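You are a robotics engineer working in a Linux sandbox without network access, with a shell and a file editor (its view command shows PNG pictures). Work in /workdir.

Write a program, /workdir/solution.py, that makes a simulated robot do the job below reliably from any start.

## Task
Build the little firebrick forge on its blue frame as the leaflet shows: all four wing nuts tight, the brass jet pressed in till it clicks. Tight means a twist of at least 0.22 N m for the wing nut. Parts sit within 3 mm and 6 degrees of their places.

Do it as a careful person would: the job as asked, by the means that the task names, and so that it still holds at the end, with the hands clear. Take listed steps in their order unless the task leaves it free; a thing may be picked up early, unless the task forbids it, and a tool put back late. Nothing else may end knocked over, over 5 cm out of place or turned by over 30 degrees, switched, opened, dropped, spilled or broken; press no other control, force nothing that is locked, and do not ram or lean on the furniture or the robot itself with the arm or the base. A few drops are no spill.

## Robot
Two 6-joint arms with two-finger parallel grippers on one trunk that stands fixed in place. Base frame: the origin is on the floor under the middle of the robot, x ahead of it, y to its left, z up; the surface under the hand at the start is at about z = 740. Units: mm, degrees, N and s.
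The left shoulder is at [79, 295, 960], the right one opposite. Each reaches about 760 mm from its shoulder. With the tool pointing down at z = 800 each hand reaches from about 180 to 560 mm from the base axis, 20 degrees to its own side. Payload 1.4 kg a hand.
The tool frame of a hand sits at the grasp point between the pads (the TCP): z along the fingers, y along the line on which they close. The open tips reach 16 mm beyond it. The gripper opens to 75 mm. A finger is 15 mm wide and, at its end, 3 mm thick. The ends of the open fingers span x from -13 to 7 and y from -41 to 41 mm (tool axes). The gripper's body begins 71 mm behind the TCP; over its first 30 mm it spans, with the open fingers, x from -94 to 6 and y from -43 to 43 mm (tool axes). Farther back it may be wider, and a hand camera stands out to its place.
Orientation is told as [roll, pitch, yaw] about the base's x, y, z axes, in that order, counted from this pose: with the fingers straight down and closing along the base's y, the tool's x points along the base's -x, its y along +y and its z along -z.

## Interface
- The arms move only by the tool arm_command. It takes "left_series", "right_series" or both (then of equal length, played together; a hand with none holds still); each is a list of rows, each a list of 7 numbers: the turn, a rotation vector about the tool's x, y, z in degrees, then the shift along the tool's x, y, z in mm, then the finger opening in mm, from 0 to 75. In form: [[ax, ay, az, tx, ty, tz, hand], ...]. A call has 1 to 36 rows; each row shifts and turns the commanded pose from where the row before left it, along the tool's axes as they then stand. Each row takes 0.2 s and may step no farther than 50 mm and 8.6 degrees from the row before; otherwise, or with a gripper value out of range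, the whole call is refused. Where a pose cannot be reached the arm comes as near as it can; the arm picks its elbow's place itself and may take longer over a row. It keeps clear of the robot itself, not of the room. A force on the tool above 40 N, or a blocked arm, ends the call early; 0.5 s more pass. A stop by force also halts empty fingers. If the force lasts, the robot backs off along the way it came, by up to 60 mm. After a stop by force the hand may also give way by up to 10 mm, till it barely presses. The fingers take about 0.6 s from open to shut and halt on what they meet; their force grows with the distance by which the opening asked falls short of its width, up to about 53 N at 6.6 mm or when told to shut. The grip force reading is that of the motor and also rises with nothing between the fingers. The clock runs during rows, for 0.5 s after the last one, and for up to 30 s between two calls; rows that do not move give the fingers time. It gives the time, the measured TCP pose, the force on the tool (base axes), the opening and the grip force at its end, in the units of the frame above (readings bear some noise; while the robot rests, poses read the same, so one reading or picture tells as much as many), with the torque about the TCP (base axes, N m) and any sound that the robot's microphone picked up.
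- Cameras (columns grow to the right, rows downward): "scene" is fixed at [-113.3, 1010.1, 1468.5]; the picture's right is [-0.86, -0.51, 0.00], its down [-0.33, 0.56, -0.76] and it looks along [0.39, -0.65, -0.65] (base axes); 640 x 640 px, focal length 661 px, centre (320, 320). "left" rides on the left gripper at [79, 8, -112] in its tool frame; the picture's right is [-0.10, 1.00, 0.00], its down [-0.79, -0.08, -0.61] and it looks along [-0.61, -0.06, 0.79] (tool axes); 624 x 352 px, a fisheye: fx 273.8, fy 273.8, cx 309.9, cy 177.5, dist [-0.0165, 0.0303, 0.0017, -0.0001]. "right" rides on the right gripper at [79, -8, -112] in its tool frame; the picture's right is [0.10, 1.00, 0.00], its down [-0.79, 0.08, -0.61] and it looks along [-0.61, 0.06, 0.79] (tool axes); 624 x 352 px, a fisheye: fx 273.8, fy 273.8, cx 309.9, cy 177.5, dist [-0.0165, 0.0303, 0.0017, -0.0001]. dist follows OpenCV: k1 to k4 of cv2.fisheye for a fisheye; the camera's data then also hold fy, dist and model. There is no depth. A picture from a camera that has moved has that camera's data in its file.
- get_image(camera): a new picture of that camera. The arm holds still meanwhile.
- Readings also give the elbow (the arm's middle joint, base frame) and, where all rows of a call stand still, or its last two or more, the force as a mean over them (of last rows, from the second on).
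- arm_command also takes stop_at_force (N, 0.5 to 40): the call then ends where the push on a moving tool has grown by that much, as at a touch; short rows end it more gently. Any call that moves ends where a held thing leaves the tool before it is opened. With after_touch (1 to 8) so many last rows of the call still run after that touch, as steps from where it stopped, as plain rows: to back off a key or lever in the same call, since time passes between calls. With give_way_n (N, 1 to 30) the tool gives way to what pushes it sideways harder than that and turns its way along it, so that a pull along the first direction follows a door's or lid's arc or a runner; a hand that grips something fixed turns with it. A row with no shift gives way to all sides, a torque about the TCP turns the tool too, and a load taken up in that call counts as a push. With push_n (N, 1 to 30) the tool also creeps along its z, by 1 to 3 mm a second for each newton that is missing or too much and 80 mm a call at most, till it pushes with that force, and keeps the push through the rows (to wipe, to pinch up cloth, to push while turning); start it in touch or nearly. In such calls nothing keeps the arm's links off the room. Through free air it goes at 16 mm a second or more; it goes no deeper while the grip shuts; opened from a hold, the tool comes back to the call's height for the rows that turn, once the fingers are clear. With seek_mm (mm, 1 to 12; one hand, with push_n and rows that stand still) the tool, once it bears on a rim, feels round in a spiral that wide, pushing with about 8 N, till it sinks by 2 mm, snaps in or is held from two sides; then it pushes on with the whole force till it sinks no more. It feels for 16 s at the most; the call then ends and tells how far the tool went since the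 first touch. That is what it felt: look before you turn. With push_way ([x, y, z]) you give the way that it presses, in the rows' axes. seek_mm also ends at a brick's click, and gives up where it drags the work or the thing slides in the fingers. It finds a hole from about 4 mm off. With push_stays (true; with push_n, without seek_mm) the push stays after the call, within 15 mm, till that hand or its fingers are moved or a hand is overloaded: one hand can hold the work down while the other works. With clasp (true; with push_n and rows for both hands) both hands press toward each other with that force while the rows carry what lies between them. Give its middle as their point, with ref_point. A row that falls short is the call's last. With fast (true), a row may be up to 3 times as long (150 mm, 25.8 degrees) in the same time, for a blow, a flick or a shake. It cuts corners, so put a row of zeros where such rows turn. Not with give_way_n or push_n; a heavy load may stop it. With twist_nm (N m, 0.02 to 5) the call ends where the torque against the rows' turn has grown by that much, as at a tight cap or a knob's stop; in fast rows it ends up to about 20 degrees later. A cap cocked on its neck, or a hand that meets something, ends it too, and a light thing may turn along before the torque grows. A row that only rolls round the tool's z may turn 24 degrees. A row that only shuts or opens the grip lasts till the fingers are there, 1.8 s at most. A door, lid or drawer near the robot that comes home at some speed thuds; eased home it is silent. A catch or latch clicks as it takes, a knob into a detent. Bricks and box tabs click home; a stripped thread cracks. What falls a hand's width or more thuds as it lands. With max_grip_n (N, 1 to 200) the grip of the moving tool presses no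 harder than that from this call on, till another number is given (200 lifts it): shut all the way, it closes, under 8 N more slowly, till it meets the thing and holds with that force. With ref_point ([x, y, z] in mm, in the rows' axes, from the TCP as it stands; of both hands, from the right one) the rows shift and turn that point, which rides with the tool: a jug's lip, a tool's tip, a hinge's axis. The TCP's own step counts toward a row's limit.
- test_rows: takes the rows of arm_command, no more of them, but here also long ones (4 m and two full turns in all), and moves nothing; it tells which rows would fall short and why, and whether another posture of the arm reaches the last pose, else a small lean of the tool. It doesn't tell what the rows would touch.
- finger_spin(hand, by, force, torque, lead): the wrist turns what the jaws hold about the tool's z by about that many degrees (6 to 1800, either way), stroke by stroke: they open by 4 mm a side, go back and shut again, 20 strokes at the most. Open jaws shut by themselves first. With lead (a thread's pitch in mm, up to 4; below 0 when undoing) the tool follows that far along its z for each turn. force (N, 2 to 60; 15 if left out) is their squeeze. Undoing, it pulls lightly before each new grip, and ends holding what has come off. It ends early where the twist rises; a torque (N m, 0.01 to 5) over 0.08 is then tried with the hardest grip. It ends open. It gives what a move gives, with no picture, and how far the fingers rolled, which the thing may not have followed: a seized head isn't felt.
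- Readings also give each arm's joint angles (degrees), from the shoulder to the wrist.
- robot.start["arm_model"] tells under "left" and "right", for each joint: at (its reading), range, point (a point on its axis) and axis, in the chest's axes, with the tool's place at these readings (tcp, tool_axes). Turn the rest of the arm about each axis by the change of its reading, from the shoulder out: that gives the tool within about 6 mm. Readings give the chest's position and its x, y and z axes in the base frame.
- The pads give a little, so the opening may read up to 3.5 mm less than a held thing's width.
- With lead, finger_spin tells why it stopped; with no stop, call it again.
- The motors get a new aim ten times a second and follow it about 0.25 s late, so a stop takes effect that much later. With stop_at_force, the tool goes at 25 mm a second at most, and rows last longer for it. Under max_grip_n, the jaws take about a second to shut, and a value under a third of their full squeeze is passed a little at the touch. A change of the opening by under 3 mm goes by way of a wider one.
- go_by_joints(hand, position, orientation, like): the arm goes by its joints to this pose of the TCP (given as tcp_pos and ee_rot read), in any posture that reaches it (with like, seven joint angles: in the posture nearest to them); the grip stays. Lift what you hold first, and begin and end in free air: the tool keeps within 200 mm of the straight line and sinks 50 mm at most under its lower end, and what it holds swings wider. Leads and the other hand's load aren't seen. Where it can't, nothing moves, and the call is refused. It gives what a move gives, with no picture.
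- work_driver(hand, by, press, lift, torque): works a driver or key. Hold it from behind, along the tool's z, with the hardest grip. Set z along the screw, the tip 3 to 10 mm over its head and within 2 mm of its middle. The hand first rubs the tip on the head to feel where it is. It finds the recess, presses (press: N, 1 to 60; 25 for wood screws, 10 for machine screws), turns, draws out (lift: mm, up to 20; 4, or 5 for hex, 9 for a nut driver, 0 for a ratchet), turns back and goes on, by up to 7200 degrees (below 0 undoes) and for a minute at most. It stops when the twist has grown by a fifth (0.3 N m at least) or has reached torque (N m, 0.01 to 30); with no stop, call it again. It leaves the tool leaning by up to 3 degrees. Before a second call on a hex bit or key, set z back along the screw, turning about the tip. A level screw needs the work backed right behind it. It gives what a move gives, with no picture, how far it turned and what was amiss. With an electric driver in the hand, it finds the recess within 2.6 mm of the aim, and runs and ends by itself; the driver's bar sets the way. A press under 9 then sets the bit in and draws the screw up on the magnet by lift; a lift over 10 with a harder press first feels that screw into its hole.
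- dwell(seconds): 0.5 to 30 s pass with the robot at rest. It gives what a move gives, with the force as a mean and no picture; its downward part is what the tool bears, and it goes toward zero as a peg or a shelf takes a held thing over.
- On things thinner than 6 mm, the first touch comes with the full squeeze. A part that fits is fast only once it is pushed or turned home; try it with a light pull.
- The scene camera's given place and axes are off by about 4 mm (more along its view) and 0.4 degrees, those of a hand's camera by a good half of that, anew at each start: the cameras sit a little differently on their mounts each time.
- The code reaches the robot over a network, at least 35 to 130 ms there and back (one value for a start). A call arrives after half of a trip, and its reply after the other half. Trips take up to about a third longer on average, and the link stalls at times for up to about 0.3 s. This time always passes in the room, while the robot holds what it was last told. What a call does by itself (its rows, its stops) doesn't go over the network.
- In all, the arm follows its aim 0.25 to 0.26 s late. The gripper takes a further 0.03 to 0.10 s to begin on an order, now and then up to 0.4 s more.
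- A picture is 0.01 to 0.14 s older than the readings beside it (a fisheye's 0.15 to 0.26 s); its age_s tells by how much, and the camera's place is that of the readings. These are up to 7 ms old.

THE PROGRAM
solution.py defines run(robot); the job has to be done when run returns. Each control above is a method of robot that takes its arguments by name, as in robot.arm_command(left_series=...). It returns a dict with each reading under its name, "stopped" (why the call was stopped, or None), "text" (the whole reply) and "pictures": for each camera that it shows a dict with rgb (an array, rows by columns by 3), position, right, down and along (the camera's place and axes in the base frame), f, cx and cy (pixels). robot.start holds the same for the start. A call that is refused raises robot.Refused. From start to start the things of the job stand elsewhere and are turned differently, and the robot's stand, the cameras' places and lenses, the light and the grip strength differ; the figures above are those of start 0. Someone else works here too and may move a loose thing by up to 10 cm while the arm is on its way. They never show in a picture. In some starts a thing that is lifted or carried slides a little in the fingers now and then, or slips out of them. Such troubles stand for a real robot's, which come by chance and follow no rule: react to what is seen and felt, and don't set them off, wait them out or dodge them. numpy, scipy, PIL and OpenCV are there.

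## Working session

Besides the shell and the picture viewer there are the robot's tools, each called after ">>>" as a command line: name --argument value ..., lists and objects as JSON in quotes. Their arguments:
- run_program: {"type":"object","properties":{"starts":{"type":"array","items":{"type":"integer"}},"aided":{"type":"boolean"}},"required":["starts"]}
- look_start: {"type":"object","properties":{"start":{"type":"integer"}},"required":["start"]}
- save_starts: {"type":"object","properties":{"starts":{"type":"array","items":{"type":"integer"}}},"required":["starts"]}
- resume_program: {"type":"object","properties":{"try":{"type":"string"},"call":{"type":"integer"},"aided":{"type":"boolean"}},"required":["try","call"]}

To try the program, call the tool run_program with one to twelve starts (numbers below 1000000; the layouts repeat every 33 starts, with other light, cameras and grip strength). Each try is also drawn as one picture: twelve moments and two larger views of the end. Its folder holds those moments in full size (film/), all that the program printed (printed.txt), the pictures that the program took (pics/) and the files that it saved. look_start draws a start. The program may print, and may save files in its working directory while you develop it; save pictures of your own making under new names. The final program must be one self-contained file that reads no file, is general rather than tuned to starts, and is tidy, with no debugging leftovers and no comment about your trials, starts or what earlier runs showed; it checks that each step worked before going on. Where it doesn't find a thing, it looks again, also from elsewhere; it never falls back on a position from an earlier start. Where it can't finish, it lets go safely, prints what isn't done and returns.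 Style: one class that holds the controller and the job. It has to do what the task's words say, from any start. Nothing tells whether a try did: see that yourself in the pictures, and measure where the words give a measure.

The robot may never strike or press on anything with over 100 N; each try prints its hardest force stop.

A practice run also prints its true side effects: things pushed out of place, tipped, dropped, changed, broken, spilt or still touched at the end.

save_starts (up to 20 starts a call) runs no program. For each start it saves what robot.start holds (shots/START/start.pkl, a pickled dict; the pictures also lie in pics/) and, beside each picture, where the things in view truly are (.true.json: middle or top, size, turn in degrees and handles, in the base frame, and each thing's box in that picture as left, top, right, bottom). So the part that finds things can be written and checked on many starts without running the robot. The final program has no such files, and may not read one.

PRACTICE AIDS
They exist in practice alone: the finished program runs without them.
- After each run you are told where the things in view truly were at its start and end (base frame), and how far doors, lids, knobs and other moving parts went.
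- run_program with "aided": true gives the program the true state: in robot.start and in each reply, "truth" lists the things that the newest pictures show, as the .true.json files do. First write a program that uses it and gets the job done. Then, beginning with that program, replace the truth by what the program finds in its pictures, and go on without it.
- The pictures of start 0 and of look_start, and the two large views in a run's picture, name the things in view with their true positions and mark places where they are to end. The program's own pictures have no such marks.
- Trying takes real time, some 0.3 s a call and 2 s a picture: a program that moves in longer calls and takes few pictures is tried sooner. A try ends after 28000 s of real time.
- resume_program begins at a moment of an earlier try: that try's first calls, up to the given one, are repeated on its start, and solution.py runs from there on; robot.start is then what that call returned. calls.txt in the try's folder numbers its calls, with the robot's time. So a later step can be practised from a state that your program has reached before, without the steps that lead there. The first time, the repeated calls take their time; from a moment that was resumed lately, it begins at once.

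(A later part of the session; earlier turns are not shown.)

```bash
cd /workdir; cat src/d_pictures.py src/e_filter.py
```

```text
# ---------------------------------------------------------------- pictures

LIGHT = ((np.arange(256) / 255) ** 1.5).astype(np.float32)
TONE_AXES = np.float32([[1 / 3, 1, 0], [1 / 3, -1, -1], [1 / 3, 0, 1]])
TONE_CELLS = 40
TONE_LOW, TONE_STEP = np.float32([-2, -.6, -.75]), np.float32([.085, .033, .037])


def colour_table():
    """For each colour and each cell of tones, the chance that the tone belongs to the colour."""
    tones = TONE_LOW + TONE_STEP * np.indices([TONE_CELLS] * 3).reshape(3, -1).T
    chances = []
    for weight, scatter, knots in COLOURS.values():
        best = 0
        for tone in beads(np.array(knots), .1)[:, :3]:
            wide = scatter * (1 + max(-tone[0], 0))
            off = (((tones - tone) / (.16, .025 * wide, .035 * wide)) ** 2).sum(1)
            best = np.maximum(best, weight * (1 + off / 8) ** -5.5 / wide)
        chances.append(best)
    rivals = np.full((len(COLOURS),) * 2, .1)
    rivals[0] = rivals[:, 0] = rivals[np.diag_indices(len(COLOURS))] = 1
    return np.float32(chances / (rivals @ chances + 1e-4))


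CHANCES = colour_table()


def colour_chance(view, colour, pixels):
    return CHANCES[colour, sample(view.tones, pixels, cv2.INTER_NEAREST)]


def make_lens(picture):
    angles = np.linspace(0, 1.6, 800)
    bent = angles * np.polyval([*picture['dist'][::-1], 1], angles ** 2)
    return Record(focal=np.array([picture['f'], picture['fy']]), angles=angles, bent=bent,
                  centre=np.array([picture['cx'], picture['cy']]),
                  size=np.array(picture['rgb'].shape[1::-1]))


def project(lens, points):
    off_axis = np.hypot(points[..., 0], points[..., 1]) + 1e-9
    bent = np.interp(np.arctan2(off_axis, points[..., 2]), lens.angles, lens.bent)
    return points[..., :2] * (bent / off_axis)[..., None] * lens.focal + lens.centre


def rays(lens, pixels):
    flat = (pixels - lens.centre) / lens.focal
    angle = np.interp(norm(flat), lens.bent, lens.angles)[..., None]
    return np.concatenate([unit(flat) * np.sin(angle), np.cos(angle)], -1)


def in_picture(lens, pixels):
    off = pixels - (lens.size - 1) / 2
    return (np.abs(off) < lens.size / 2 - 4).all(-1) & (norm(off) < lens.size[0] / 2 - 8)


def sample(image, pixels, method=cv2.INTER_LINEAR):
    return cv2.remap(image, pixels.astype(np.float32), None, method,
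                     borderMode=cv2.BORDER_REPLICATE)


def visible_edges(lens, form, M, others):
    """Points on those edges that show of a shape whose pose in the camera's axes is M."""
    edges = contours(form, inverse(M)[:3, 3])
    pixels = project(lens, apply(M, edges[:, :3]))
    along = project(lens, apply(M, edges[:, :3] + edges[:, 3:6])) - pixels
    length = norm(along) * in_picture(lens, pixels)
    keep = np.flatnonzero(np.diff(np.cumsum(length) // max(1.5, length.sum() / 450), prepend=0))
    keep = keep[~hidden(apply(M, edges[keep, :3]), [(form, M, -.1)] + others)]
    edges, pixels, along = edges[keep], pixels[keep], unit(along[keep])
    across = np.c_[-along[:, 1], along[:, 0]]
    beside = np.abs(across @ pixels.T - (across * pixels).sum(1)[:, None])
    ahead = np.abs(along @ pixels.T - (along * pixels).sum(1)[:, None])
    crowded = ((beside > .6) & (beside < 2.2) & (ahead < max(1., length.sum() / 800))
               & (np.abs(along @ along.T) > .9)).any(1)
    sides = 3000 * rays(lens, np.vstack([pixels + 1.2 * across, pixels - 1.2 * across]))
    covered = hidden(sides, [(form, M, 0.)]).reshape(2, -1).astype(int)
    points = apply(M, edges[:, :3])
    gain = np.stack([((project(lens, points + .01 * axis) - pixels) * across).sum(1) / .01
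                     for axis in M[:3, :3].T], 1)
    return Record(points=edges[:, :3], pixels=pixels, across=across,
                  inward=covered[0] - covered[1], crowded=crowded,
                  colours=edges[:, 6].astype(int), gain=np.c_[gain, np.cross(edges[:, :3], gain)])


def edge_candidates(view, edges, reach):
    """Steps in the picture across each edge point: how far off they lie and how well they suit."""
    steps = np.arange(-reach - 2., reach + 2.1, .5)
    pixels = edges.pixels[:, None] + steps[:, None] * edges.across[:, None]
    along = edges.across[:, None, ::-1] * (1, -1)
    light = cv2.LUT(view.rgb, LIGHT)
    profile = sum(sample(light, pixels + k * along, cv2.INTER_CUBIC) for k in (-1, 0, 1)) / 3
    slope = norm(profile[:, 2:] - profile[:, :-2])[:, 2:-2]
    before, here, after = slope[:, :-2], slope[:, 1:-1], slope[:, 2:]
    offsets = steps[4:-4] + .25 * (before - after) / np.minimum(before - 2 * here + after, -1e-9)
    contrast = 1.5 * here / (norm(profile[:, 4:-4]) + .03)
    worth = ((here > before) & (here >= after)) * np.clip((contrast - .04) / .16, 0, 1)
    own = colour_chance(view, edges.colours[:, None], pixels)
    ahead, behind = own[:, 8:], own[:, :-8]
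    inward = edges.inward[:, None]
    inside, outside = np.where(inward > 0, ahead, behind), np.where(inward > 0, behind, ahead)
    worth *= .2 + .8 * np.where(inward == 0, .5 * np.maximum(ahead, behind),
                                inside * (1 - .6 * outside))
    best = np.argsort(-worth, 1)[:, :min(2 + reach // 3, 6)]
    return np.take_along_axis(offsets, best, 1), np.take_along_axis(worth, best, 1)


def fit_edges(view, form, M, prior, others):
    """Fits a shape to the picture, starting from the pose M with the covariance prior.

    Gives the small motion found, the information that the picture holds about it, and the share
    of the edges that were met; or None if too little of the shape is in view.
    """
    step, stiffness = np.zeros(6), np.linalg.inv(prior)
    for attempt in range(4):
        edges = visible_edges(view.lens, form, M @ motion(step), others)
        if len(edges.pixels) < 12:
            return None
        gain = edges.gain
        trust = np.where(edges.crowded, .3, 1) / (1 + len(gain) / 30)
        spread = .5 if attempt else np.percentile(((gain @ prior) * gain).sum(1), 80) ** .5
        offsets, worth = edge_candidates(view, edges, int(min(3 * spread + 2, 30)))
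        starts = np.random.default_rng(0).normal(size=(int(min(5 * spread ** 2, 150)), 6))
        tries = step + np.vstack([np.zeros(6), starts @ np.linalg.cholesky(prior).T])
        for width in np.geomspace(np.clip(.6 * spread, .9, 4), .6, 8 if spread > 1 else 4):
            misses = offsets - ((tries - step) @ gain.T)[..., None]
            chance = worth * np.exp(-.5 * (misses / width) ** 2)
            total = chance.sum(2)
            weight = trust * total / (total + .08) / (.6 * width) ** 2
            wanted = (chance * offsets).sum(2) / (total + 1e-9) + gain @ step
            scores = (2 * np.log1p(total / .08) @ trust
                      - .5 * ((tries @ stiffness) * tries).sum(1))
            best = np.argsort(-scores)[:int(.65 * len(scores)) + 2]
            information = (gain.T * weight[best, None]) @ gain
            pull = (weight * wanted)[best] @ gain
            tries = np.linalg.solve(information + stiffness, pull[..., None])[..., 0]
        moved = np.abs(gain @ (tries[0] - step)).max()
        step = tries[0]
        if moved < 1.:
            break
    met = np.average((total / (total + .08))[best[0]],
                     weights=trust * np.where(edges.inward, 1, .3))
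    inside = edges.pixels + 1.5 * edges.inward[:, None] * edges.across
    filled = colour_chance(view, edges.colours[:, None], inside[:, None]).mean()
    return Record(filled=filled, step=step, information=information[0], pull=pull[0], met=met,
                  count=len(gain), good=met > .45 and step @ stiffness @ step < 40)


# ---------------------------------------------------------------- charts of the table

CELL = 3.


def grid(xs, ys):
    return np.dstack(np.meshgrid(np.arange(*xs, CELL), np.arange(*ys, CELL), TABLE_Z,
                                 indexing='ij'))


def uncovered(view, bodies):
    """A mask, of a quarter of the picture's size, of what these bodies leave in sight."""
    pixels = np.mgrid[:view.lens.size[0]:4, :view.lens.size[1]:4].T
    covered = hidden(3000 * rays(view.lens, pixels.reshape(-1, 2)), bodies)
    return np.float32(in_picture(view.lens, pixels) & ~covered.reshape(pixels.shape[:2]))


def chart(views, colour, points):
    """How well the colour shows at these points in all views, the near ones counting most."""
    total, weights = 0, .03
    for view in views:
        local = apply(inverse(view.camera), points)
        pixels = project(view.lens, local)
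        weight = sample(view.free, pixels / 4) * (400 / norm(local)) ** 3
        total = total + weight * (colour_chance(view, colour, pixels) - .3)
        weights = weights + weight
    return np.float32(total / weights + .3)


def match(views, form, stance, points):
    """For each point on the table, how well a shape in this stance fits there, and its turn."""
    hull = apply(stance, form.hull)
    span = CELL * (norm(hull[:, :2]).max() // CELL + 4)
    around = grid((-span, span + 1), (-span, span + 1)) * (1, 1, 0)
    heights = form.heights if lean(stance) < 1 else hull[:, 2].max() * np.array([.3, .7])
    charts = [chart(views, form.colours[0], points + z * EZ) for z in heights]
    period = form.period if lean(stance) < 1 else 360
    best, yaws = np.full(points.shape[:2], -1.), np.zeros(points.shape[:2])
    for yaw in np.arange(0, period or 1, min(900 / span, 20)):
        kernels = []
        for z in heights:
            gap = distance(form.solids, apply(inverse(turn('z', yaw) @ stance), around + z * EZ))
            kernels.append([np.clip(.5 - gap / CELL, 0, 1), np.abs(gap - 7) < 4])
        kernels = np.float32(kernels) / np.sum(kernels, (0, 2, 3), keepdims=True)
        score = sum(cv2.filter2D(c, -1, inside - .7 * ring) for c, (inside, ring)
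                    in zip(charts, kernels))
        yaws[score > best], best = yaw, np.maximum(best, score)
    return best, yaws


def end_of_wood(places, share):
    """Where the wood ends on the way along these places."""
    gone = np.convolve(share < .25, np.ones(4), 'valid') == 4
    return places[gone.argmax() if gone.any() else -1]


# ---------------------------------------------------------------- the robot and its job

# An arm's errors: joint offsets, joint give under load, shift and lean of its foot, shift and
# turn of its camera, and the joints' play at the moment.
OFFSET, GIVE, FOOT, MOUNT, PLAY = (slice(6 * k, 6 * k + 6) for k in range(5))
USUAL_ERRORS = np.r_[0, .5, 0, 0, 0, 0, 0, .04, .03, .48, .97, .9,
                     0, 0, 2, .1 * DEG, -.95 * DEG, 0, np.zeros(12)]
ERROR_SPREAD = np.r_[.45, .45, .55, 2.4, 1.3, 3, 0, .02, .04, .1, .15, .2,
                     3, 3, 3, .15 * DEG, .35 * DEG, 0, 1.6, 1.6, 2.5, [.25 * DEG] * 3,
                     .1, .05, .05, .06, .08, .08]
ERROR_CAUSES = np.diag(ERROR_SPREAD)
ERROR_CAUSES[[12, 13], [3, 4]] = ERROR_SPREAD[3:5] * (4.2, -1.5)
TRAIL = np.array([.55, 0, 0, .05, .22, .2])     # share of a joint's lag that its link adds


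def spread(across, up, tilt, yaw):
    """Covariance of a pose, from its spreads in mm and degrees."""
    return np.diag(np.square([across, across, up, tilt * DEG, tilt * DEG, yaw * DEG]))


PICTURE_NOISE = spread(.08, .08, .04, .04)
SHOVE = spread(3, .05, .03, 3)
SLIP = np.diag(np.square([4, .3, 4, 2 * DEG, 8 * DEG, 2 * DEG]))

# Where the left and the right hand look from: bearing, reach, tilt and roll.
SURVEY = [((0, 215, 0, 0), (0, 215, 0, 0)), ((-50, 250, 0, 0), (-4, 330, 4, -70)),
          ((-38, 410, 11, -20), (-4, 440, 15, -50)), ((-12, 440, 15, 50), (8, 440, 15, 45)),
          ((25, 410, 11, 20), (40, 410, 11, 20)), ((50, 260, 0, 0), (50, 250, 0, 0)),
          ((8, 330, 4, 80), (14, 330, 4, -85))]


class Setback(Exception):
    """A step did not work out."""


class ForgeBuilder:
    """Controls both arms, keeps track of all parts and builds the forge."""

    def __init__(self, robot):
        self.robot = robot
        self.things, self.views, self.built = [], [], []
        self.dice, self.whim = np.random.default_rng(0), 0.
        self.table = Record(front=300., right=-450., back=850., left=550.)
        self.covariance = np.kron(np.eye(2), ERROR_CAUSES @ ERROR_CAUSES.T)
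        self.arms = []
        for k, hand in enumerate(HANDS):
            points = robot.start['arm_model'][hand]['point']
            base = np.round(robot.start['chest position']) + (*points[0][:2], points[1][2])
            self.arms.append(Record(
                kind='arm', hand=hand, side=1 - 2 * k, base=base, errors=USUAL_ERRORS.copy(),
                slots=np.arange(30) + 30 * k, held=None, q=None, wood=None, burden=0.))
        for arm in self.arms:
            arm.aim = self.read_pose(robot.start, arm)
            arm.grip = min(robot.start[arm.hand + '_opening'], 75)
        self.take_readings(robot.start)

    # ------------------------------------------------------------ the filter

    @staticmethod
    def read_pose(reply, arm):
        roll, pitch, yaw = reply[arm.hand + '_ee_rot']
        return (shift(*reply[arm.hand + '_tcp_pos'])
                @ turn('z', yaw) @ turn('y', pitch) @ turn('x', roll) @ DOWN)

    def take_readings(self, reply):
        self.reply = reply
        for arm in self.arms:
            s = arm.side
            q = np.delete(reply[arm.hand + '_joint angles'], 2) * (-s, 1, 1, 1, s, s)
            q[4] -= 90 * s
            weights = np.repeat([.03 / .12, .03 / (.06 * DEG)], 3)
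            J = jacobian(arm.base, q) * weights[:, None]
            rest = step_between(forward(arm.base, q), self.read_pose(reply, arm)) * weights
            q += np.linalg.solve(J.T @ J + np.eye(6), J.T @ rest)
            if arm.q is not None:
                self.forget_play(arm, np.abs(q - arm.q))
            arm.q, arm.opening = q, reply[arm.hand + '_opening']
            arm.lag = backward(arm.base, arm.aim)[0] - q
            self.refresh(arm)

    def forget_play(self, arm, travel):
        """The farther a joint has moved, the less is known of its play."""
        kept, slots = np.exp(-travel / .3), arm.slots[PLAY]
        arm.errors[PLAY] *= kept
        self.covariance[slots] *= kept[:, None]
        self.covariance[:, slots] *= kept
        self.covariance[slots, slots] += (1 - kept ** 2) * ERROR_SPREAD[PLAY] ** 2

    @staticmethod
    def load_torques(arm, q):
        centre, weight = FINGERTIP, arm.burden
        if arm.held:
            form = SHAPES[arm.held.kind]
            centre, weight = apply(arm.held.pose, form.centre), form.weight + arm.burden
        return joint_torques(arm.base, q, apply(forward(arm.base, q), centre), -weight * EZ)

    def strain(self, arm):
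        """How far the joints trail their command because of friction or of a touch."""
        return arm.lag + self.load_torques(arm, arm.q) / STIFFNESS

    @staticmethod
    def foot(arm):
        return shift(*arm.base) @ motion(arm.errors[FOOT]) @ shift(*-arm.base)

    def refresh(self, arm):
        """Works out where the tool truly is, and how that depends on the arm's errors."""
        load, strain = self.load_torques(arm, arm.q), self.strain(arm)
        touch = (np.clip(strain, -1.5 * FRICTION, 1.5 * FRICTION) - strain) * STIFFNESS
        torques = own_weight_torques(arm.base, arm.q) + load + touch
        q = (arm.q + arm.errors[OFFSET] + arm.errors[GIVE] * torques + arm.errors[PLAY]
             - TRAIL * np.clip(strain, -FRICTION, FRICTION))
        arm.tool = self.foot(arm) @ forward(arm.base, q)
        J = jacobian(arm.base, q)
        arm.gain = np.hstack([J, J * torques, adjoint(inverse(arm.tool) @ shift(*arm.base)),
                              np.zeros((6, 6)), J])

    def where(self, body):
        """The pose of a thing, or of an arm's tool, in the base frame."""
        if body.kind == 'arm':
            return body.tool
        return self.where(body.parent) @ body.pose if body.parent else body.pose

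    def gain(self, body):
        """How a body moves, in its own axes, with each number of the filter."""
        G = np.zeros((6, len(self.covariance)))
        if body is None:
            return G
        G[:, body.slots] = body.gain if body.kind == 'arm' else np.eye(6)
        if body.kind != 'arm':
            G += adjoint(inverse(body.pose)) @ self.gain(body.parent)
        return G

    def camera(self, arm):
        mount = CAMERA[arm.hand] @ motion(arm.errors[MOUNT])
        G = adjoint(inverse(mount)) @ self.gain(arm)
        G[:, arm.slots[MOUNT]] = np.eye(6)
        return arm.tool @ mount, G

    def learn(self, G, information, pull, noise=PICTURE_NOISE):
        """Takes in a measurement of the motion G x state, given in information form."""
        shared = self.covariance @ G.T
        damping = np.linalg.inv(np.eye(6) + information @ (G @ shared + noise))
        change = shared @ damping @ pull
        self.covariance -= shared @ damping @ information @ shared.T
        self.covariance = (self.covariance + self.covariance.T) / 2
        for arm in self.arms:
            arm.errors += change[arm.slots]
            arm.tool = arm.tool @ motion(arm.gain @ change[arm.slots])
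        for thing in self.things:
            thing.pose = thing.pose @ motion(change[thing.slots])

    def add_thing(self, kind, pose, doubt):
        taken = [thing.slots[0] for thing in self.things]
        first = next(k for k in itertools.count(60, 6) if k not in taken)
        thing = Record(kind=kind, slots=first + np.arange(6), fitted=False)
        self.covariance = np.pad(self.covariance, (0, max(first + 6 - len(self.covariance), 0)))
        self.things.append(thing)
        self.put(thing, pose, doubt)
        return thing

    def put(self, thing, pose, doubt, parent=None):
        """Forgets where a thing was and takes it to be at this pose on its parent."""
        thing.pose, thing.parent, thing.misses = pose, parent, 0
        self.covariance[thing.slots] = self.covariance[:, thing.slots] = 0
        self.unsettle(thing, doubt)

    def unsettle(self, thing, doubt):
        """Adds doubt about a thing: in the tool's axes if it is held, else in the base's."""
        level = shift(*SHAPES[thing.kind].centre)
        level[:3, :3] = self.where(thing)[:3, :3].T
        A = adjoint(inverse(thing.pose) @ shift(z=10) if thing.parent in self.arms else level)
        self.covariance[np.ix_(thing.slots, thing.slots)] += A @ doubt @ A.T

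    def attach(self, thing, parent):
        """From now on the thing moves with the parent: an arm, another thing or None."""
        pose = inverse(self.where(parent)) @ self.where(thing) if parent else self.where(thing)
        G = self.gain(thing) - adjoint(inverse(pose)) @ self.gain(parent)
        self.covariance[thing.slots] = G @ self.covariance
        self.covariance[:, thing.slots] = self.covariance @ G.T
        thing.pose, thing.parent = pose, parent

    # ------------------------------------------------------------ seeing

    def other(self, arm):
        return self.arms[arm is self.arms[0]]

    @staticmethod
    def hand_bodies(tool, opening):
        return [(PALM, tool)] + [(FINGERS[s], tool @ shift(y=s * opening / 2)) for s in FINGERS]

    def arm_bodies(self, arm):
        """The shapes that an arm is made of, each with its pose."""
        return (self.hand_bodies(arm.tool, arm.opening) + [(CAMERA_ARM, arm.tool)]
                + list(zip(ARM_LINKS, link_poses(arm.base, arm.q)[1:4])))

    def make_view(self, arm, picture):
        """A picture together with the robot's state and the colours as against the table's."""
        camera = self.camera(arm)[0]
        view = Record(arm=arm, rgb=np.ascontiguousarray(picture['rgb']), lens=make_lens(picture),
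                      reply=self.reply, aims=[a.aim for a in self.arms])
        self.place_view(view)
        pixels = np.mgrid[:view.lens.size[0]:8, :view.lens.size[1]:8].reshape(2, -1).T
        pixels = pixels[in_picture(view.lens, pixels)]
        ways = rays(view.lens, pixels)
        spots = ways * ((TABLE_Z - camera[2, 3]) / np.minimum(ways @ camera[2, :3], -.01))[:, None]
        bare = (self.table_margin(apply(camera, spots)) > 0) & ~hidden(spots, self.blockers(view))
        logs = np.log(view.rgb + np.float32(6))
        tones = cv2.blur(logs, (3, 3))[pixels[bare, 1], pixels[bare, 0]]
        if len(tones) > 40 or arm.wood is None:
            warmth = tones[:, 0] - tones[:, 2]
            wood = np.median(tones[warmth >= np.percentile(warmth, 60)], 0)
            for _ in range(3):
                likeness = np.exp(-.5 * norm((tones - wood) @ TONE_AXES / (.25, .04, .06)) ** 2)
                wood = np.average(tones, 0, likeness + 1e-9)
            arm.wood = wood if arm.wood is None else (arm.wood + wood) / 2
        cells = ((logs - np.float32(arm.wood)) @ TONE_AXES - TONE_LOW) / TONE_STEP
        view.tones = (np.rint(cells).clip(0, TONE_CELLS - 1)
                      @ np.float32([TONE_CELLS ** 2, TONE_CELLS, 1])).astype(np.uint16)
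        return view

    def place_view(self, view):
        arm = view.arm
        view.camera = self.camera(arm)[0]
        view.robot = ([(*body, 1.) for body in self.hand_bodies(arm.tool, arm.opening)]
                      + [(*body, 5.) for body in self.arm_bodies(self.other(arm))])

    def table_margin(self, points):
        """How far the points lie inside the table's edges."""
        x, y, table = points[..., 0], points[..., 1], self.table
        return np.min([x - table.front, table.back - x, y - table.right, table.left - y], 0)

    def blockers(self, view, but=None):
        """All that can hide something in this view, in the camera's axes."""
        bodies = view.robot + [(SHAPES[t.kind], self.where(t), -.8)
                               for t in self.things if t is not but]
        back = inverse(view.camera)
        return [(form, back @ T, grow) for form, T, grow in bodies]

    def sight_fingers(self, view):
        """Learns from the own fingers how the camera sits on the hand."""
        arm = view.arm
        for side, form in FINGERS.items():
            camera, G = self.camera(arm)
            finger_pose = shift(y=side * arm.opening / 2)
            M = inverse(camera) @ arm.tool @ finger_pose
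            G = adjoint(inverse(finger_pose)) @ self.gain(arm) - adjoint(inverse(M)) @ G
            fit = fit_edges(view, form, M, G @ self.covariance @ G.T + 9 * PICTURE_NOISE, [])
            if fit and fit.met > .5:
                self.learn(G, fit.information, fit.pull, 9 * PICTURE_NOISE)

    def sight(self, view, thing, doubt=None, enough=.45):
        """Fits a thing in a view and learns from it. Gives the fit, or None if out of sight."""
        self.place_view(view)
        form, M = SHAPES[thing.kind], inverse(view.camera) @ self.where(thing)
        middle = apply(M, form.centre)
        if norm(middle) > 18 * form.radius or middle[2] < -form.radius:
            return None
        G = self.gain(thing) - adjoint(inverse(M)) @ self.camera(view.arm)[1]
        before = self.covariance.copy()
        if doubt is not None:
            self.unsettle(thing, doubt)
        fit = fit_edges(view, form, M, G @ self.covariance @ G.T + PICTURE_NOISE,
                        self.blockers(view, thing))
        if fit:
            fit.good &= fit.met > enough
        if fit and fit.good:
            self.learn(G, fit.information, fit.pull)
        else:
            self.covariance = before
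        return fit
```

```bash
cd /workdir; cat src/f_find.py src/g_move.py
```

```text
    # ------------------------------------------------------------ finding

    def of_kind(self, *kinds):
        return [thing for thing in self.things if thing.kind in kinds]

    def remember(self):
        return (self.covariance.copy(), [arm.errors.copy() for arm in self.arms],
                {thing: thing.pose for thing in self.things})

    def recall(self, memory):
        covariance, errors, poses = memory
        self.covariance, self.things = covariance.copy(), list(poses)
        for thing in poses:
            thing.pose = poses[thing]
        for arm, kept in zip(self.arms, errors):
            arm.errors = kept.copy()
            self.refresh(arm)

    def revisit(self, views):
        """Goes through earlier views, with the arms in the filter as they stood for each."""
        now = Record(reply=self.reply, aims=[arm.aim for arm in self.arms])
        for view in [*views, now]:
            for arm, aim in zip(self.arms, view.aims):
                arm.aim = aim
            self.take_readings(view.reply)
            if view is not now:
                yield view
                self.place_view(view)

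    def sight_all(self, view, moved=None, doubt=None):
        """Fits everything in the view, the largest first, and last a thing that may have moved."""
        def smallness(thing):
            return norm(self.where(thing)[:3, 3] - view.camera[:3, 3]) / SHAPES[thing.kind].radius

        log = []
        for thing in sorted(self.things, key=lambda thing: (thing is moved, smallness(thing))):
            held = thing.parent in self.arms
            if held and thing.parent is not view.arm:
                continue
            fit = self.sight(view, thing, doubt if thing is moved else SLIP / 50 if held else None)
            if fit and not fit.good and fit.count > 40:
                fit = self.sight(view, thing, SLIP if held else SHOVE, .6)
                log.append('~')
            thing.fit = fit
            if fit and (fit.good or fit.count > 25):
                thing.misses = 0 if fit.good or fit.filled > .6 else thing.misses + 1
                if thing is moved or held or not fit.good or thing.kind == 'frame':
                    log.append('%s%s %d %.2f %.2f' % (thing.kind, '' if fit.good else '!', fit.count, fit.met, fit.filled))
        self.trace('  see', *log)
        return bool(moved and moved.fit and moved.fit.good)

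    def put_as_seen(self, view, thing, pose):
        """Takes a thing to be about where it shows in the view, wherever that truly is."""
        self.put(thing, pose, spread(60, .05, .03, 250 / SHAPES[thing.kind].radius + 2))
        camera, G = self.camera(view.arm)
        M = inverse(camera) @ pose
        ray = unit(inverse(M)[:3, 3])
        self.learn(self.gain(thing) - adjoint(inverse(M)) @ G,
                   np.pad(np.eye(3) - np.outer(ray, ray), (0, 3))
                   / (2 + SHAPES[thing.kind].radius / 40) ** 2, np.zeros(6))

    def confirm(self, thing, poses, views, belief=0.):
        """Tries the thing at each of the poses and keeps the one that the views bear out best."""
        before, best, enough = self.remember(), None, .5
        middle = apply(poses[0], SHAPES[thing.kind].centre)
        views = sorted((view for view in views if in_picture(
            view.lens, project(view.lens, apply(inverse(view.camera), middle)))),
            key=lambda view: norm(view.camera[:3, 3] - middle))[:7]
        for pose in poses:
            fits = []
            for view in self.revisit(views):
                if not fits:
                    self.put_as_seen(view, thing, pose)
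                fits.append(self.sight(view, thing))
            met = ((sum(fit.met * fit.count for fit in fits if fit and fit.good) + 30 * belief)
                   / (sum(fit.count for fit in fits if fit) + 30))
            self.trace('confirm', thing.kind, pose[:2, 3], '%.2f' % met)
            if met > enough:
                best, enough = self.remember(), met
            self.recall(before)
        self.recall(best or before)
        return enough if best else 0

    def mask(self, views, but=None):
        for view in views:
            view.free = uncovered(view, [(form, T, grow + 3)
                                         for form, T, grow in self.blockers(view, but)])

    def candidates(self, kind, views, points, stance):
        """Poses at which a thing of this kind seems to be, the likeliest first."""
        form = SHAPES[kind]
        score, yaws = match(views, form, stance, points)
        score[self.table_margin(points) < 8] = 0

        def rule_out(form, pose, margin):
            level = points + (apply(pose, form.middles[0])[2] - TABLE_Z) * EZ
            score[distance(form.solids[:1], apply(inverse(pose), level)) < margin] = 0

        for thing in self.things:
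            rule_out(SHAPES[thing.kind], self.where(thing), 5)
        while score.max() > .22:
            k = np.unravel_index(score.argmax(), score.shape)
            pose = shift(*points[k]) @ turn('z', yaws[k]) @ stance
            self.trace('candidate', kind, pose[:2, 3], yaws[k], '%.2f' % score.max())
            yield pose, score.max()
            rule_out(form, pose, 18)

    def whole_table(self):
        return grid((self.table.front - 30, self.table.back),
                    (self.table.right, self.table.left + 30))

    def find_frame(self):
        """Finds the frame with each arm in turn, which takes the worst errors out of both."""
        frame = self.frame = self.add_thing('frame', np.eye(4), 0 * PICTURE_NOISE)
        points, blue = grid((150, 850), (-400, 500)), list(COLOURS).index('blue')
        for arm in self.arms:
            views = sorted((view for view in self.views if view.arm is arm),
                           key=lambda view: -(CHANCES[blue, view.tones] > .97).sum())
            self.mask(views, frame)
            before, tries = self.remember(), []
            for count, wrist in itertools.product((1, 3), (0, 1.2, -1.2, 2.2, -2.2)):
                self.recall(before)
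                arm.errors += wrist * ERROR_CAUSES[:, 3]
                placed = list(self.revisit(views[:5]))
                score, yaws = match(placed[:count], SHAPES['frame'], np.eye(4), points)
                k = np.unravel_index(score.argmax(), score.shape)
                poses = shift(*points[k]) @ turn('z', yaws[k] + np.arange(0, 360, 90))
                tries.append((self.confirm(frame, poses, placed), self.remember()))
                if tries[-1][0] > .74:
                    break
            met, best = max(tries, key=lambda found: found[0])
            if not met:
                self.things.remove(frame)
                return False
            self.recall(best)
        for view in self.revisit(self.views):
            self.sight(view, frame)
        return True

    def find_table(self):
        """Finds the table's front edge, and its right end, where a wall stands."""
        points = grid((100, 650), (-850, 400))[::-1, ::-1]
        self.mask(self.views)
        wood = chart(self.views, 0, points)
        xs, ys = points[:, 0, 0], points[0, :, 1]
        front = end_of_wood(xs[xs < 450], np.percentile(wood[xs < 450][:, ys > -450], 75, 1))
        right = end_of_wood(ys[ys < -300], np.percentile(wood[xs > front][:, ys < -300], 75, 0))
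        self.table = Record(front=front, back=front + TABLE_DEPTH,
                            right=right, left=right + TABLE_LENGTH)

    def find_leaflet(self):
        """Finds the sloping board by its rim, which is pale on its inner side only."""
        form, pale = SHAPES['leaflet'], list(COLOURS).index('pale')
        rim = form.edges[::16, :3]
        inward = 12 * unit(np.cross(form.edges[::16, 3:6], 1.7 * EX - EZ))
        x, y, yaw = np.mgrid[480:self.table.back - 150:12, -100:650:12, -10:11:5].reshape(3, -1)
        poses = shift(x, y, TABLE_Z) @ turn('z', yaw)
        score = (chart(self.views, pale, apply(poses, rim + inward))
                 - .7 * chart(self.views, pale, apply(poses, rim - inward))).mean(1)
        leaflet = self.add_thing('leaflet', poses[score.argmax()], spread(15, .05, .03, 4))
        self.confirm(leaflet, poses[np.argsort(-score)[:3]], self.views)

    def is_bored(self, pose, views):
        spots = apply(pose, grid((-9, 10), (-9, 10)) * (1, 1, 0) + 32 * EZ)
        shades = []
        for view in views:
            local = apply(inverse(view.camera), np.vstack(
                [spots + along * pose[:3, 0] for along in (0, -35, 35)]))
            pixels = project(view.lens, local)
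            hole, *beside = sample(view.rgb, pixels).reshape(3, -1).mean(1)
            if sample(view.free, pixels / 4).min() > .5:
                shades.append(hole / np.mean(beside))
        return bool(shades and np.median(shades) < .85)

    def find(self, kind, views, points):
        """Looks in the views for the things of a kind whose places are not known."""
        kinds = ('flat', 'bored') if kind in ('flat', 'bored') else (kind,)
        missing = sum(COUNTS[k] for k in kinds) - len(self.of_kind(*kinds))
        if not missing:
            return
        self.mask(views)
        form = SHAPES[kind]
        stance = shift(*-form.centre[:2], 14 * (kind == 'pipe'))
        for pose, score in itertools.islice(self.candidates(kind, views, points, stance),
                                            missing + 4):
            name = kinds[len(kinds) > 1 and self.is_bored(pose, views)]
            if len(self.of_kind(name)) == COUNTS[name]:
                continue
            thing = self.add_thing(name, pose, 0 * PICTURE_NOISE)
            if not self.confirm(thing, [pose], views, 1.25 * score):
                self.things.remove(thing)
            if len(self.of_kind(*kinds)) == sum(COUNTS[k] for k in kinds):
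                break

    def trace(self, *words):
        pass

    def checkpoint(self, name):
        pass

    # ------------------------------------------------------------ planning ways

    def posture(self, arm, tools):
        """The joint readings at which the tool truly has these poses, and their spare range."""
        q, spare = backward(arm.base, inverse(self.foot(arm)) @ tools)
        q = q - arm.errors[OFFSET]
        return q, np.minimum(spare, np.minimum(q - JOINT_LOW, JOINT_HIGH - q).min(-1) + 2)

    def tool_at(self, arm, q):
        return self.foot(arm) @ forward(arm.base, q + arm.errors[OFFSET])

    def obstacles(self, arm, but=(), partner=True):
        table = self.table
        room = [(TRUNK, np.eye(4)), (SLAB, shift(z=TABLE_Z)),
                (SLAB, shift(y=table.right + 8) @ turn('x', -90)),
                (SLAB, shift(table.back) @ turn('y', -90))]
        return (room + partner * self.arm_bodies(self.other(arm))
                + [(SHAPES[t.kind], self.where(t)) for t in self.things
                   if t is not arm.held and t not in but])

    def clearance(self, arm, tools, opening, obstacles, load=None, far=15.):
        """For each tool pose, how far the arm and its load (shape, pose in hand) keep off."""
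        links = link_poses(arm.base, backward(arm.base, tools)[0])[1:4]
        palm, *fingers = self.hand_bodies(tools, opening)
        bodies = ([(*finger, 0) for finger in fingers] + [(*palm, 3), (CAMERA_ARM, tools, 2)]
                  + [(*link, 5) for link in zip(ARM_LINKS[1:], links[1:])])
        if load:
            bodies.append((load[0], tools @ load[1], 0))
        least = np.full(len(tools), far)
        for form, poses, extra in bodies:
            middles = apply(poses, form.centre[None])[:, 0]
            for other, pose in obstacles:
                near = (least > -8) & (norm(middles - apply(pose, other.centre))
                                       < form.radius + other.radius + far)
                if near.any():
                    least[near] = np.minimum(
                        least[near], gaps(form, poses[near], other, pose, far + extra) - extra)
        return least

    def route(self, arm, goal, partner=True):
        """Postures that lead to the goal pose with nothing in the way, or None."""
        obstacles = self.obstacles(arm, partner=partner)
        load = arm.held and (SHAPES[arm.held.kind], arm.held.pose)

        def room(q):
            return self.clearance(arm, self.tool_at(arm, q), arm.opening, obstacles, load, 20.)

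        ends = np.array([arm.tool, goal])
        nodes = self.posture(arm, ends)[0]
        tight = room(nodes)
        stops = [tool_pose(arm.base, q[0], reach, z, tilt, q[5]) for q in nodes for reach, z, tilt
                 in ((420, 930, 10), (270, 990, 0), (430, 1040, 25), (330, 1110, 30))]
        for (end, q), up in itertools.product(zip(ends, nodes), (30, 65, 105, 145, 190)):
            pivot = shift(*end[:3, 3]) @ turn('z', q[0])
            raised = shift(z=up) @ pivot @ turn('y', np.arange(0, -50, -7)) @ inverse(pivot) @ end
            stops.append(raised[(self.posture(arm, raised)[1] > 1).argmax()])
        q, spare = self.posture(arm, np.array(stops))
        nodes = np.vstack([nodes, q[(spare > 0) & (room(q) > min(tight.min() - 2, 4))]])
        lengths = np.abs((nodes[:, None] - nodes) * (1.3, 1.5, 1.2, .5, 1, 1)).max(2) + 12
        costs, checked = lengths.copy(), set()
        while True:
            way = cheapest_way(costs)
            if way is None:
                return None
            legs = set(zip(way, way[1:])) - checked
            if not legs:
                return nodes[way]
            i, j = max(legs, key=lambda leg: (leg[1] == 1, leg[0] == 0))
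            q = np.linspace(nodes[i], nodes[j], int(lengths[i, j] / 3))
            free, off = room(q), np.abs(q[:, None] - nodes[:2]).max(2)
            liked, needed = (np.minimum((tight - 2 + off * slope).min(1), most)
                             for slope, most in ((.5, 16), (.05, 4)))
            costs[i, j] += np.inf if any(free < needed) else max(0, *(liked - free)) ** 2
            checked.add((i, j))

    # ------------------------------------------------------------ moving

    def order(self, arm, q):
        """The joint angles to command for a posture, allowing for the weight that bends the arm."""
        load = self.load_torques(arm, q)
        return (q - load / STIFFNESS
                - arm.errors[GIVE] * (own_weight_torques(arm.base, q) + load))

    def play(self, orders, **options):
        """Sends rows of joint angles for one arm or both. Tells whether they ran to their end."""
        present = {arm: backward(arm.base, arm.aim)[0] for arm in orders}
        lead = max(len(line(arm.aim, forward(arm.base, orders[arm][0]), 25.)) for arm in orders)
        orders = {arm: [*np.linspace(present[arm], rows[0], lead + 1)[1:-1], *rows]
                  for arm, rows in orders.items()}
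        count = max(len(rows) for rows in orders.values())
        for part in np.array_split(np.arange(count), -(-count // 36)):
            series = {}
            for arm, rows in orders.items():
                poses = [arm.aim, *forward(arm.base, np.take(rows, part, 0, mode='clip'))]
                steps = [step_between(A, B) for A, B in zip(poses, poses[1:])]
                series[arm.hand + '_series'] = [
                    np.r_[step[3:] / DEG, step[:3], arm.grip].round(5).tolist() for step in steps]
                arm.aim = poses[-1]
            reply = self.robot.arm_command(**series, **options)
            if reply['stopped'] or 'push_n' in options:
                self.trace('stop', reply['stopped'])
                for arm in orders:
                    arm.aim = self.read_pose(reply, arm)
            self.take_readings(reply)
            if reply['stopped']:
                return False
        return True

    def rows(self, arm, path, pace, least=2, start=None):
        """Rows that lead from the present command, or from start, through these postures."""
        orders = np.array([self.order(arm, q) for q in path])
        if start is None:
            start = backward(arm.base, arm.aim)[0]
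        return eased(orders + np.linspace(start - orders[0], 0, len(path)), pace, least)

    def rows_along(self, arm, way, pace):
        rows = [None]
        for a, b in zip(way, way[1:]):
            rows += list(self.rows(arm, np.linspace(a, b, 16), pace, start=rows[-1]))
        return rows[1:]

    def travel(self, goals):
        """Takes one arm or both through free air to their goal poses."""
        ways = {arm: self.route(arm, goal, len(goals) == 1) for arm, goal in goals.items()}
        if any(way is None for way in ways.values()):
            raise Setback('no free way')
        if not self.play({arm: self.rows_along(arm, way, 45) for arm, way in ways.items()}):
            raise Setback(self.reply['stopped'])
        for arm in goals:
            if (np.abs(self.strain(arm)) > FRICTION + .8).any():
                self.trace('  excess', self.strain(arm))
                self.anchor(arm)
                self.trace('  then', self.strain(arm))

    def anchor(self, arm):
        """Makes sure that the robot's commanded pose is the one that is kept here."""
        R = arm.aim @ DOWN
        angles = np.arctan2(R[2, 1], R[2, 2]), -np.arcsin(R[2, 0]), np.arctan2(R[1, 0], R[0, 0])
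        self.take_readings(self.robot.go_by_joints(
            hand=arm.hand, position=R[:3, 3].tolist(), orientation=np.degrees(angles).tolist(),
            like=self.reply[arm.hand + '_joint angles']))

    def reach(self, arm, goal):
        """Takes a hand to the goal, with the other one out of the way."""
        idle = self.other(arm)
        home = tool_pose(idle.base, 12 + 24 * idle.side, 225, 990)
        if norm(idle.tool[:3, 3] - home[:3, 3]) > 30:
            self.travel({idle: home})
        self.travel({arm: goal})

    def straight_rows(self, arm, goal, pace=14., least=2, start=None):
        """Rows for a straight move, each joint led by as much as its friction holds it back."""
        start = arm.tool if start is None else start
        path, spare = self.posture(arm, np.array([start, *line(start, goal)]))
        if spare[-1] < min(spare[0] - .5, -2):
            raise Setback('the place is out of reach')
        orders = np.array([self.order(arm, q) for q in path])
        return eased(orders, pace, least) + .9 * np.clip(path[-1] - path[0], -FRICTION, FRICTION)

    def glide(self, arm, goal, pace=14.):
        return self.play({arm: self.straight_rows(arm, goal, pace)})

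    def settle(self, arm, goal, within, point=FINGERTIP, height=1.3, twist=1.5):
        """Corrects the command till a point of the tool is where it is at the goal pose.

        The last bit is left to the wrist, whose joints move in the smallest jerks.
        """
        for count in range(7):
            miss = apply(goal, point) - apply(arm.tool, point)
            spin = (arm.tool[:3, :3] @ step_between(arm.tool, goal)[3:])[2] / DEG
            loose = 1 + count / 6
            if max(norm(miss[:2]) / within, abs(miss[2]) / height, abs(spin) / twist) < loose:
                break
            if abs(miss[2]) > height * loose or norm(miss[:2]) > 3:
                change = .8 * np.diff(self.posture(arm, np.array([arm.tool, goal]))[0], axis=0)[0]
            else:
                level = shift(*apply(arm.tool, point))
                J = adjoint(inverse(level) @ arm.tool) @ jacobian(arm.base, arm.q)
                J = J[[0, 1, 5], 3:] * [[1 / within], [1 / within], [1 / DEG / twist]]
                change = np.r_[0, 0, 0, 1.1 * np.linalg.solve(
                    J.T @ J + .2 * np.eye(3), J.T @ np.r_[miss[:2] / within, spin / twist])]
            strain = self.strain(arm)
            lead = .7 * np.clip(2 * change, -FRICTION, FRICTION)
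            wanted = change + np.where((lead - strain) * change > .05, lead, strain)
            change = np.clip(wanted, -.6 - 1.5 * FRICTION, .6 + 1.5 * FRICTION) - strain
            if np.abs(change).max() < .02:
                break
            self.play({arm: [arm.q + arm.lag + change]})
        self.trace('  settle', count, miss, spin)

    def grip(self, arm, opening, **options):
        arm.grip = float(np.clip(opening, 0, 75))
        self.play({arm: [arm.q + arm.lag]}, **options)

    def look(self, arm):
        """Takes a picture with a hand's camera."""
        picture = self.robot.get_image(camera=arm.hand)['pictures'][arm.hand]
        self.views = self.views[-23:] + [self.make_view(arm, picture)]
        return self.views[-1]

    def observe(self, arm, moved=None, doubt=SHOVE):
        return self.sight_all(self.look(arm), moved, doubt)

    def survey(self):
        """Looks over the table with both hands and finds everything on it."""
        for pair in SURVEY:
            self.travel({arm: tool_pose(arm.base, bearing, reach, 990, tilt, roll)
                         for arm, (bearing, reach, tilt, roll) in zip(self.arms, pair)})
            for arm in self.arms:
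                self.sight_fingers(self.look(arm))
        if not self.find_frame():
            raise Setback('the frame is not to be seen')
        self.find_table()
        self.find_leaflet()
        for kind in SHAPES:
            self.find(kind, self.views, self.whole_table())
            if kind == 'bar':
                for view in self.revisit(self.views):
                    self.sight_all(view)
```

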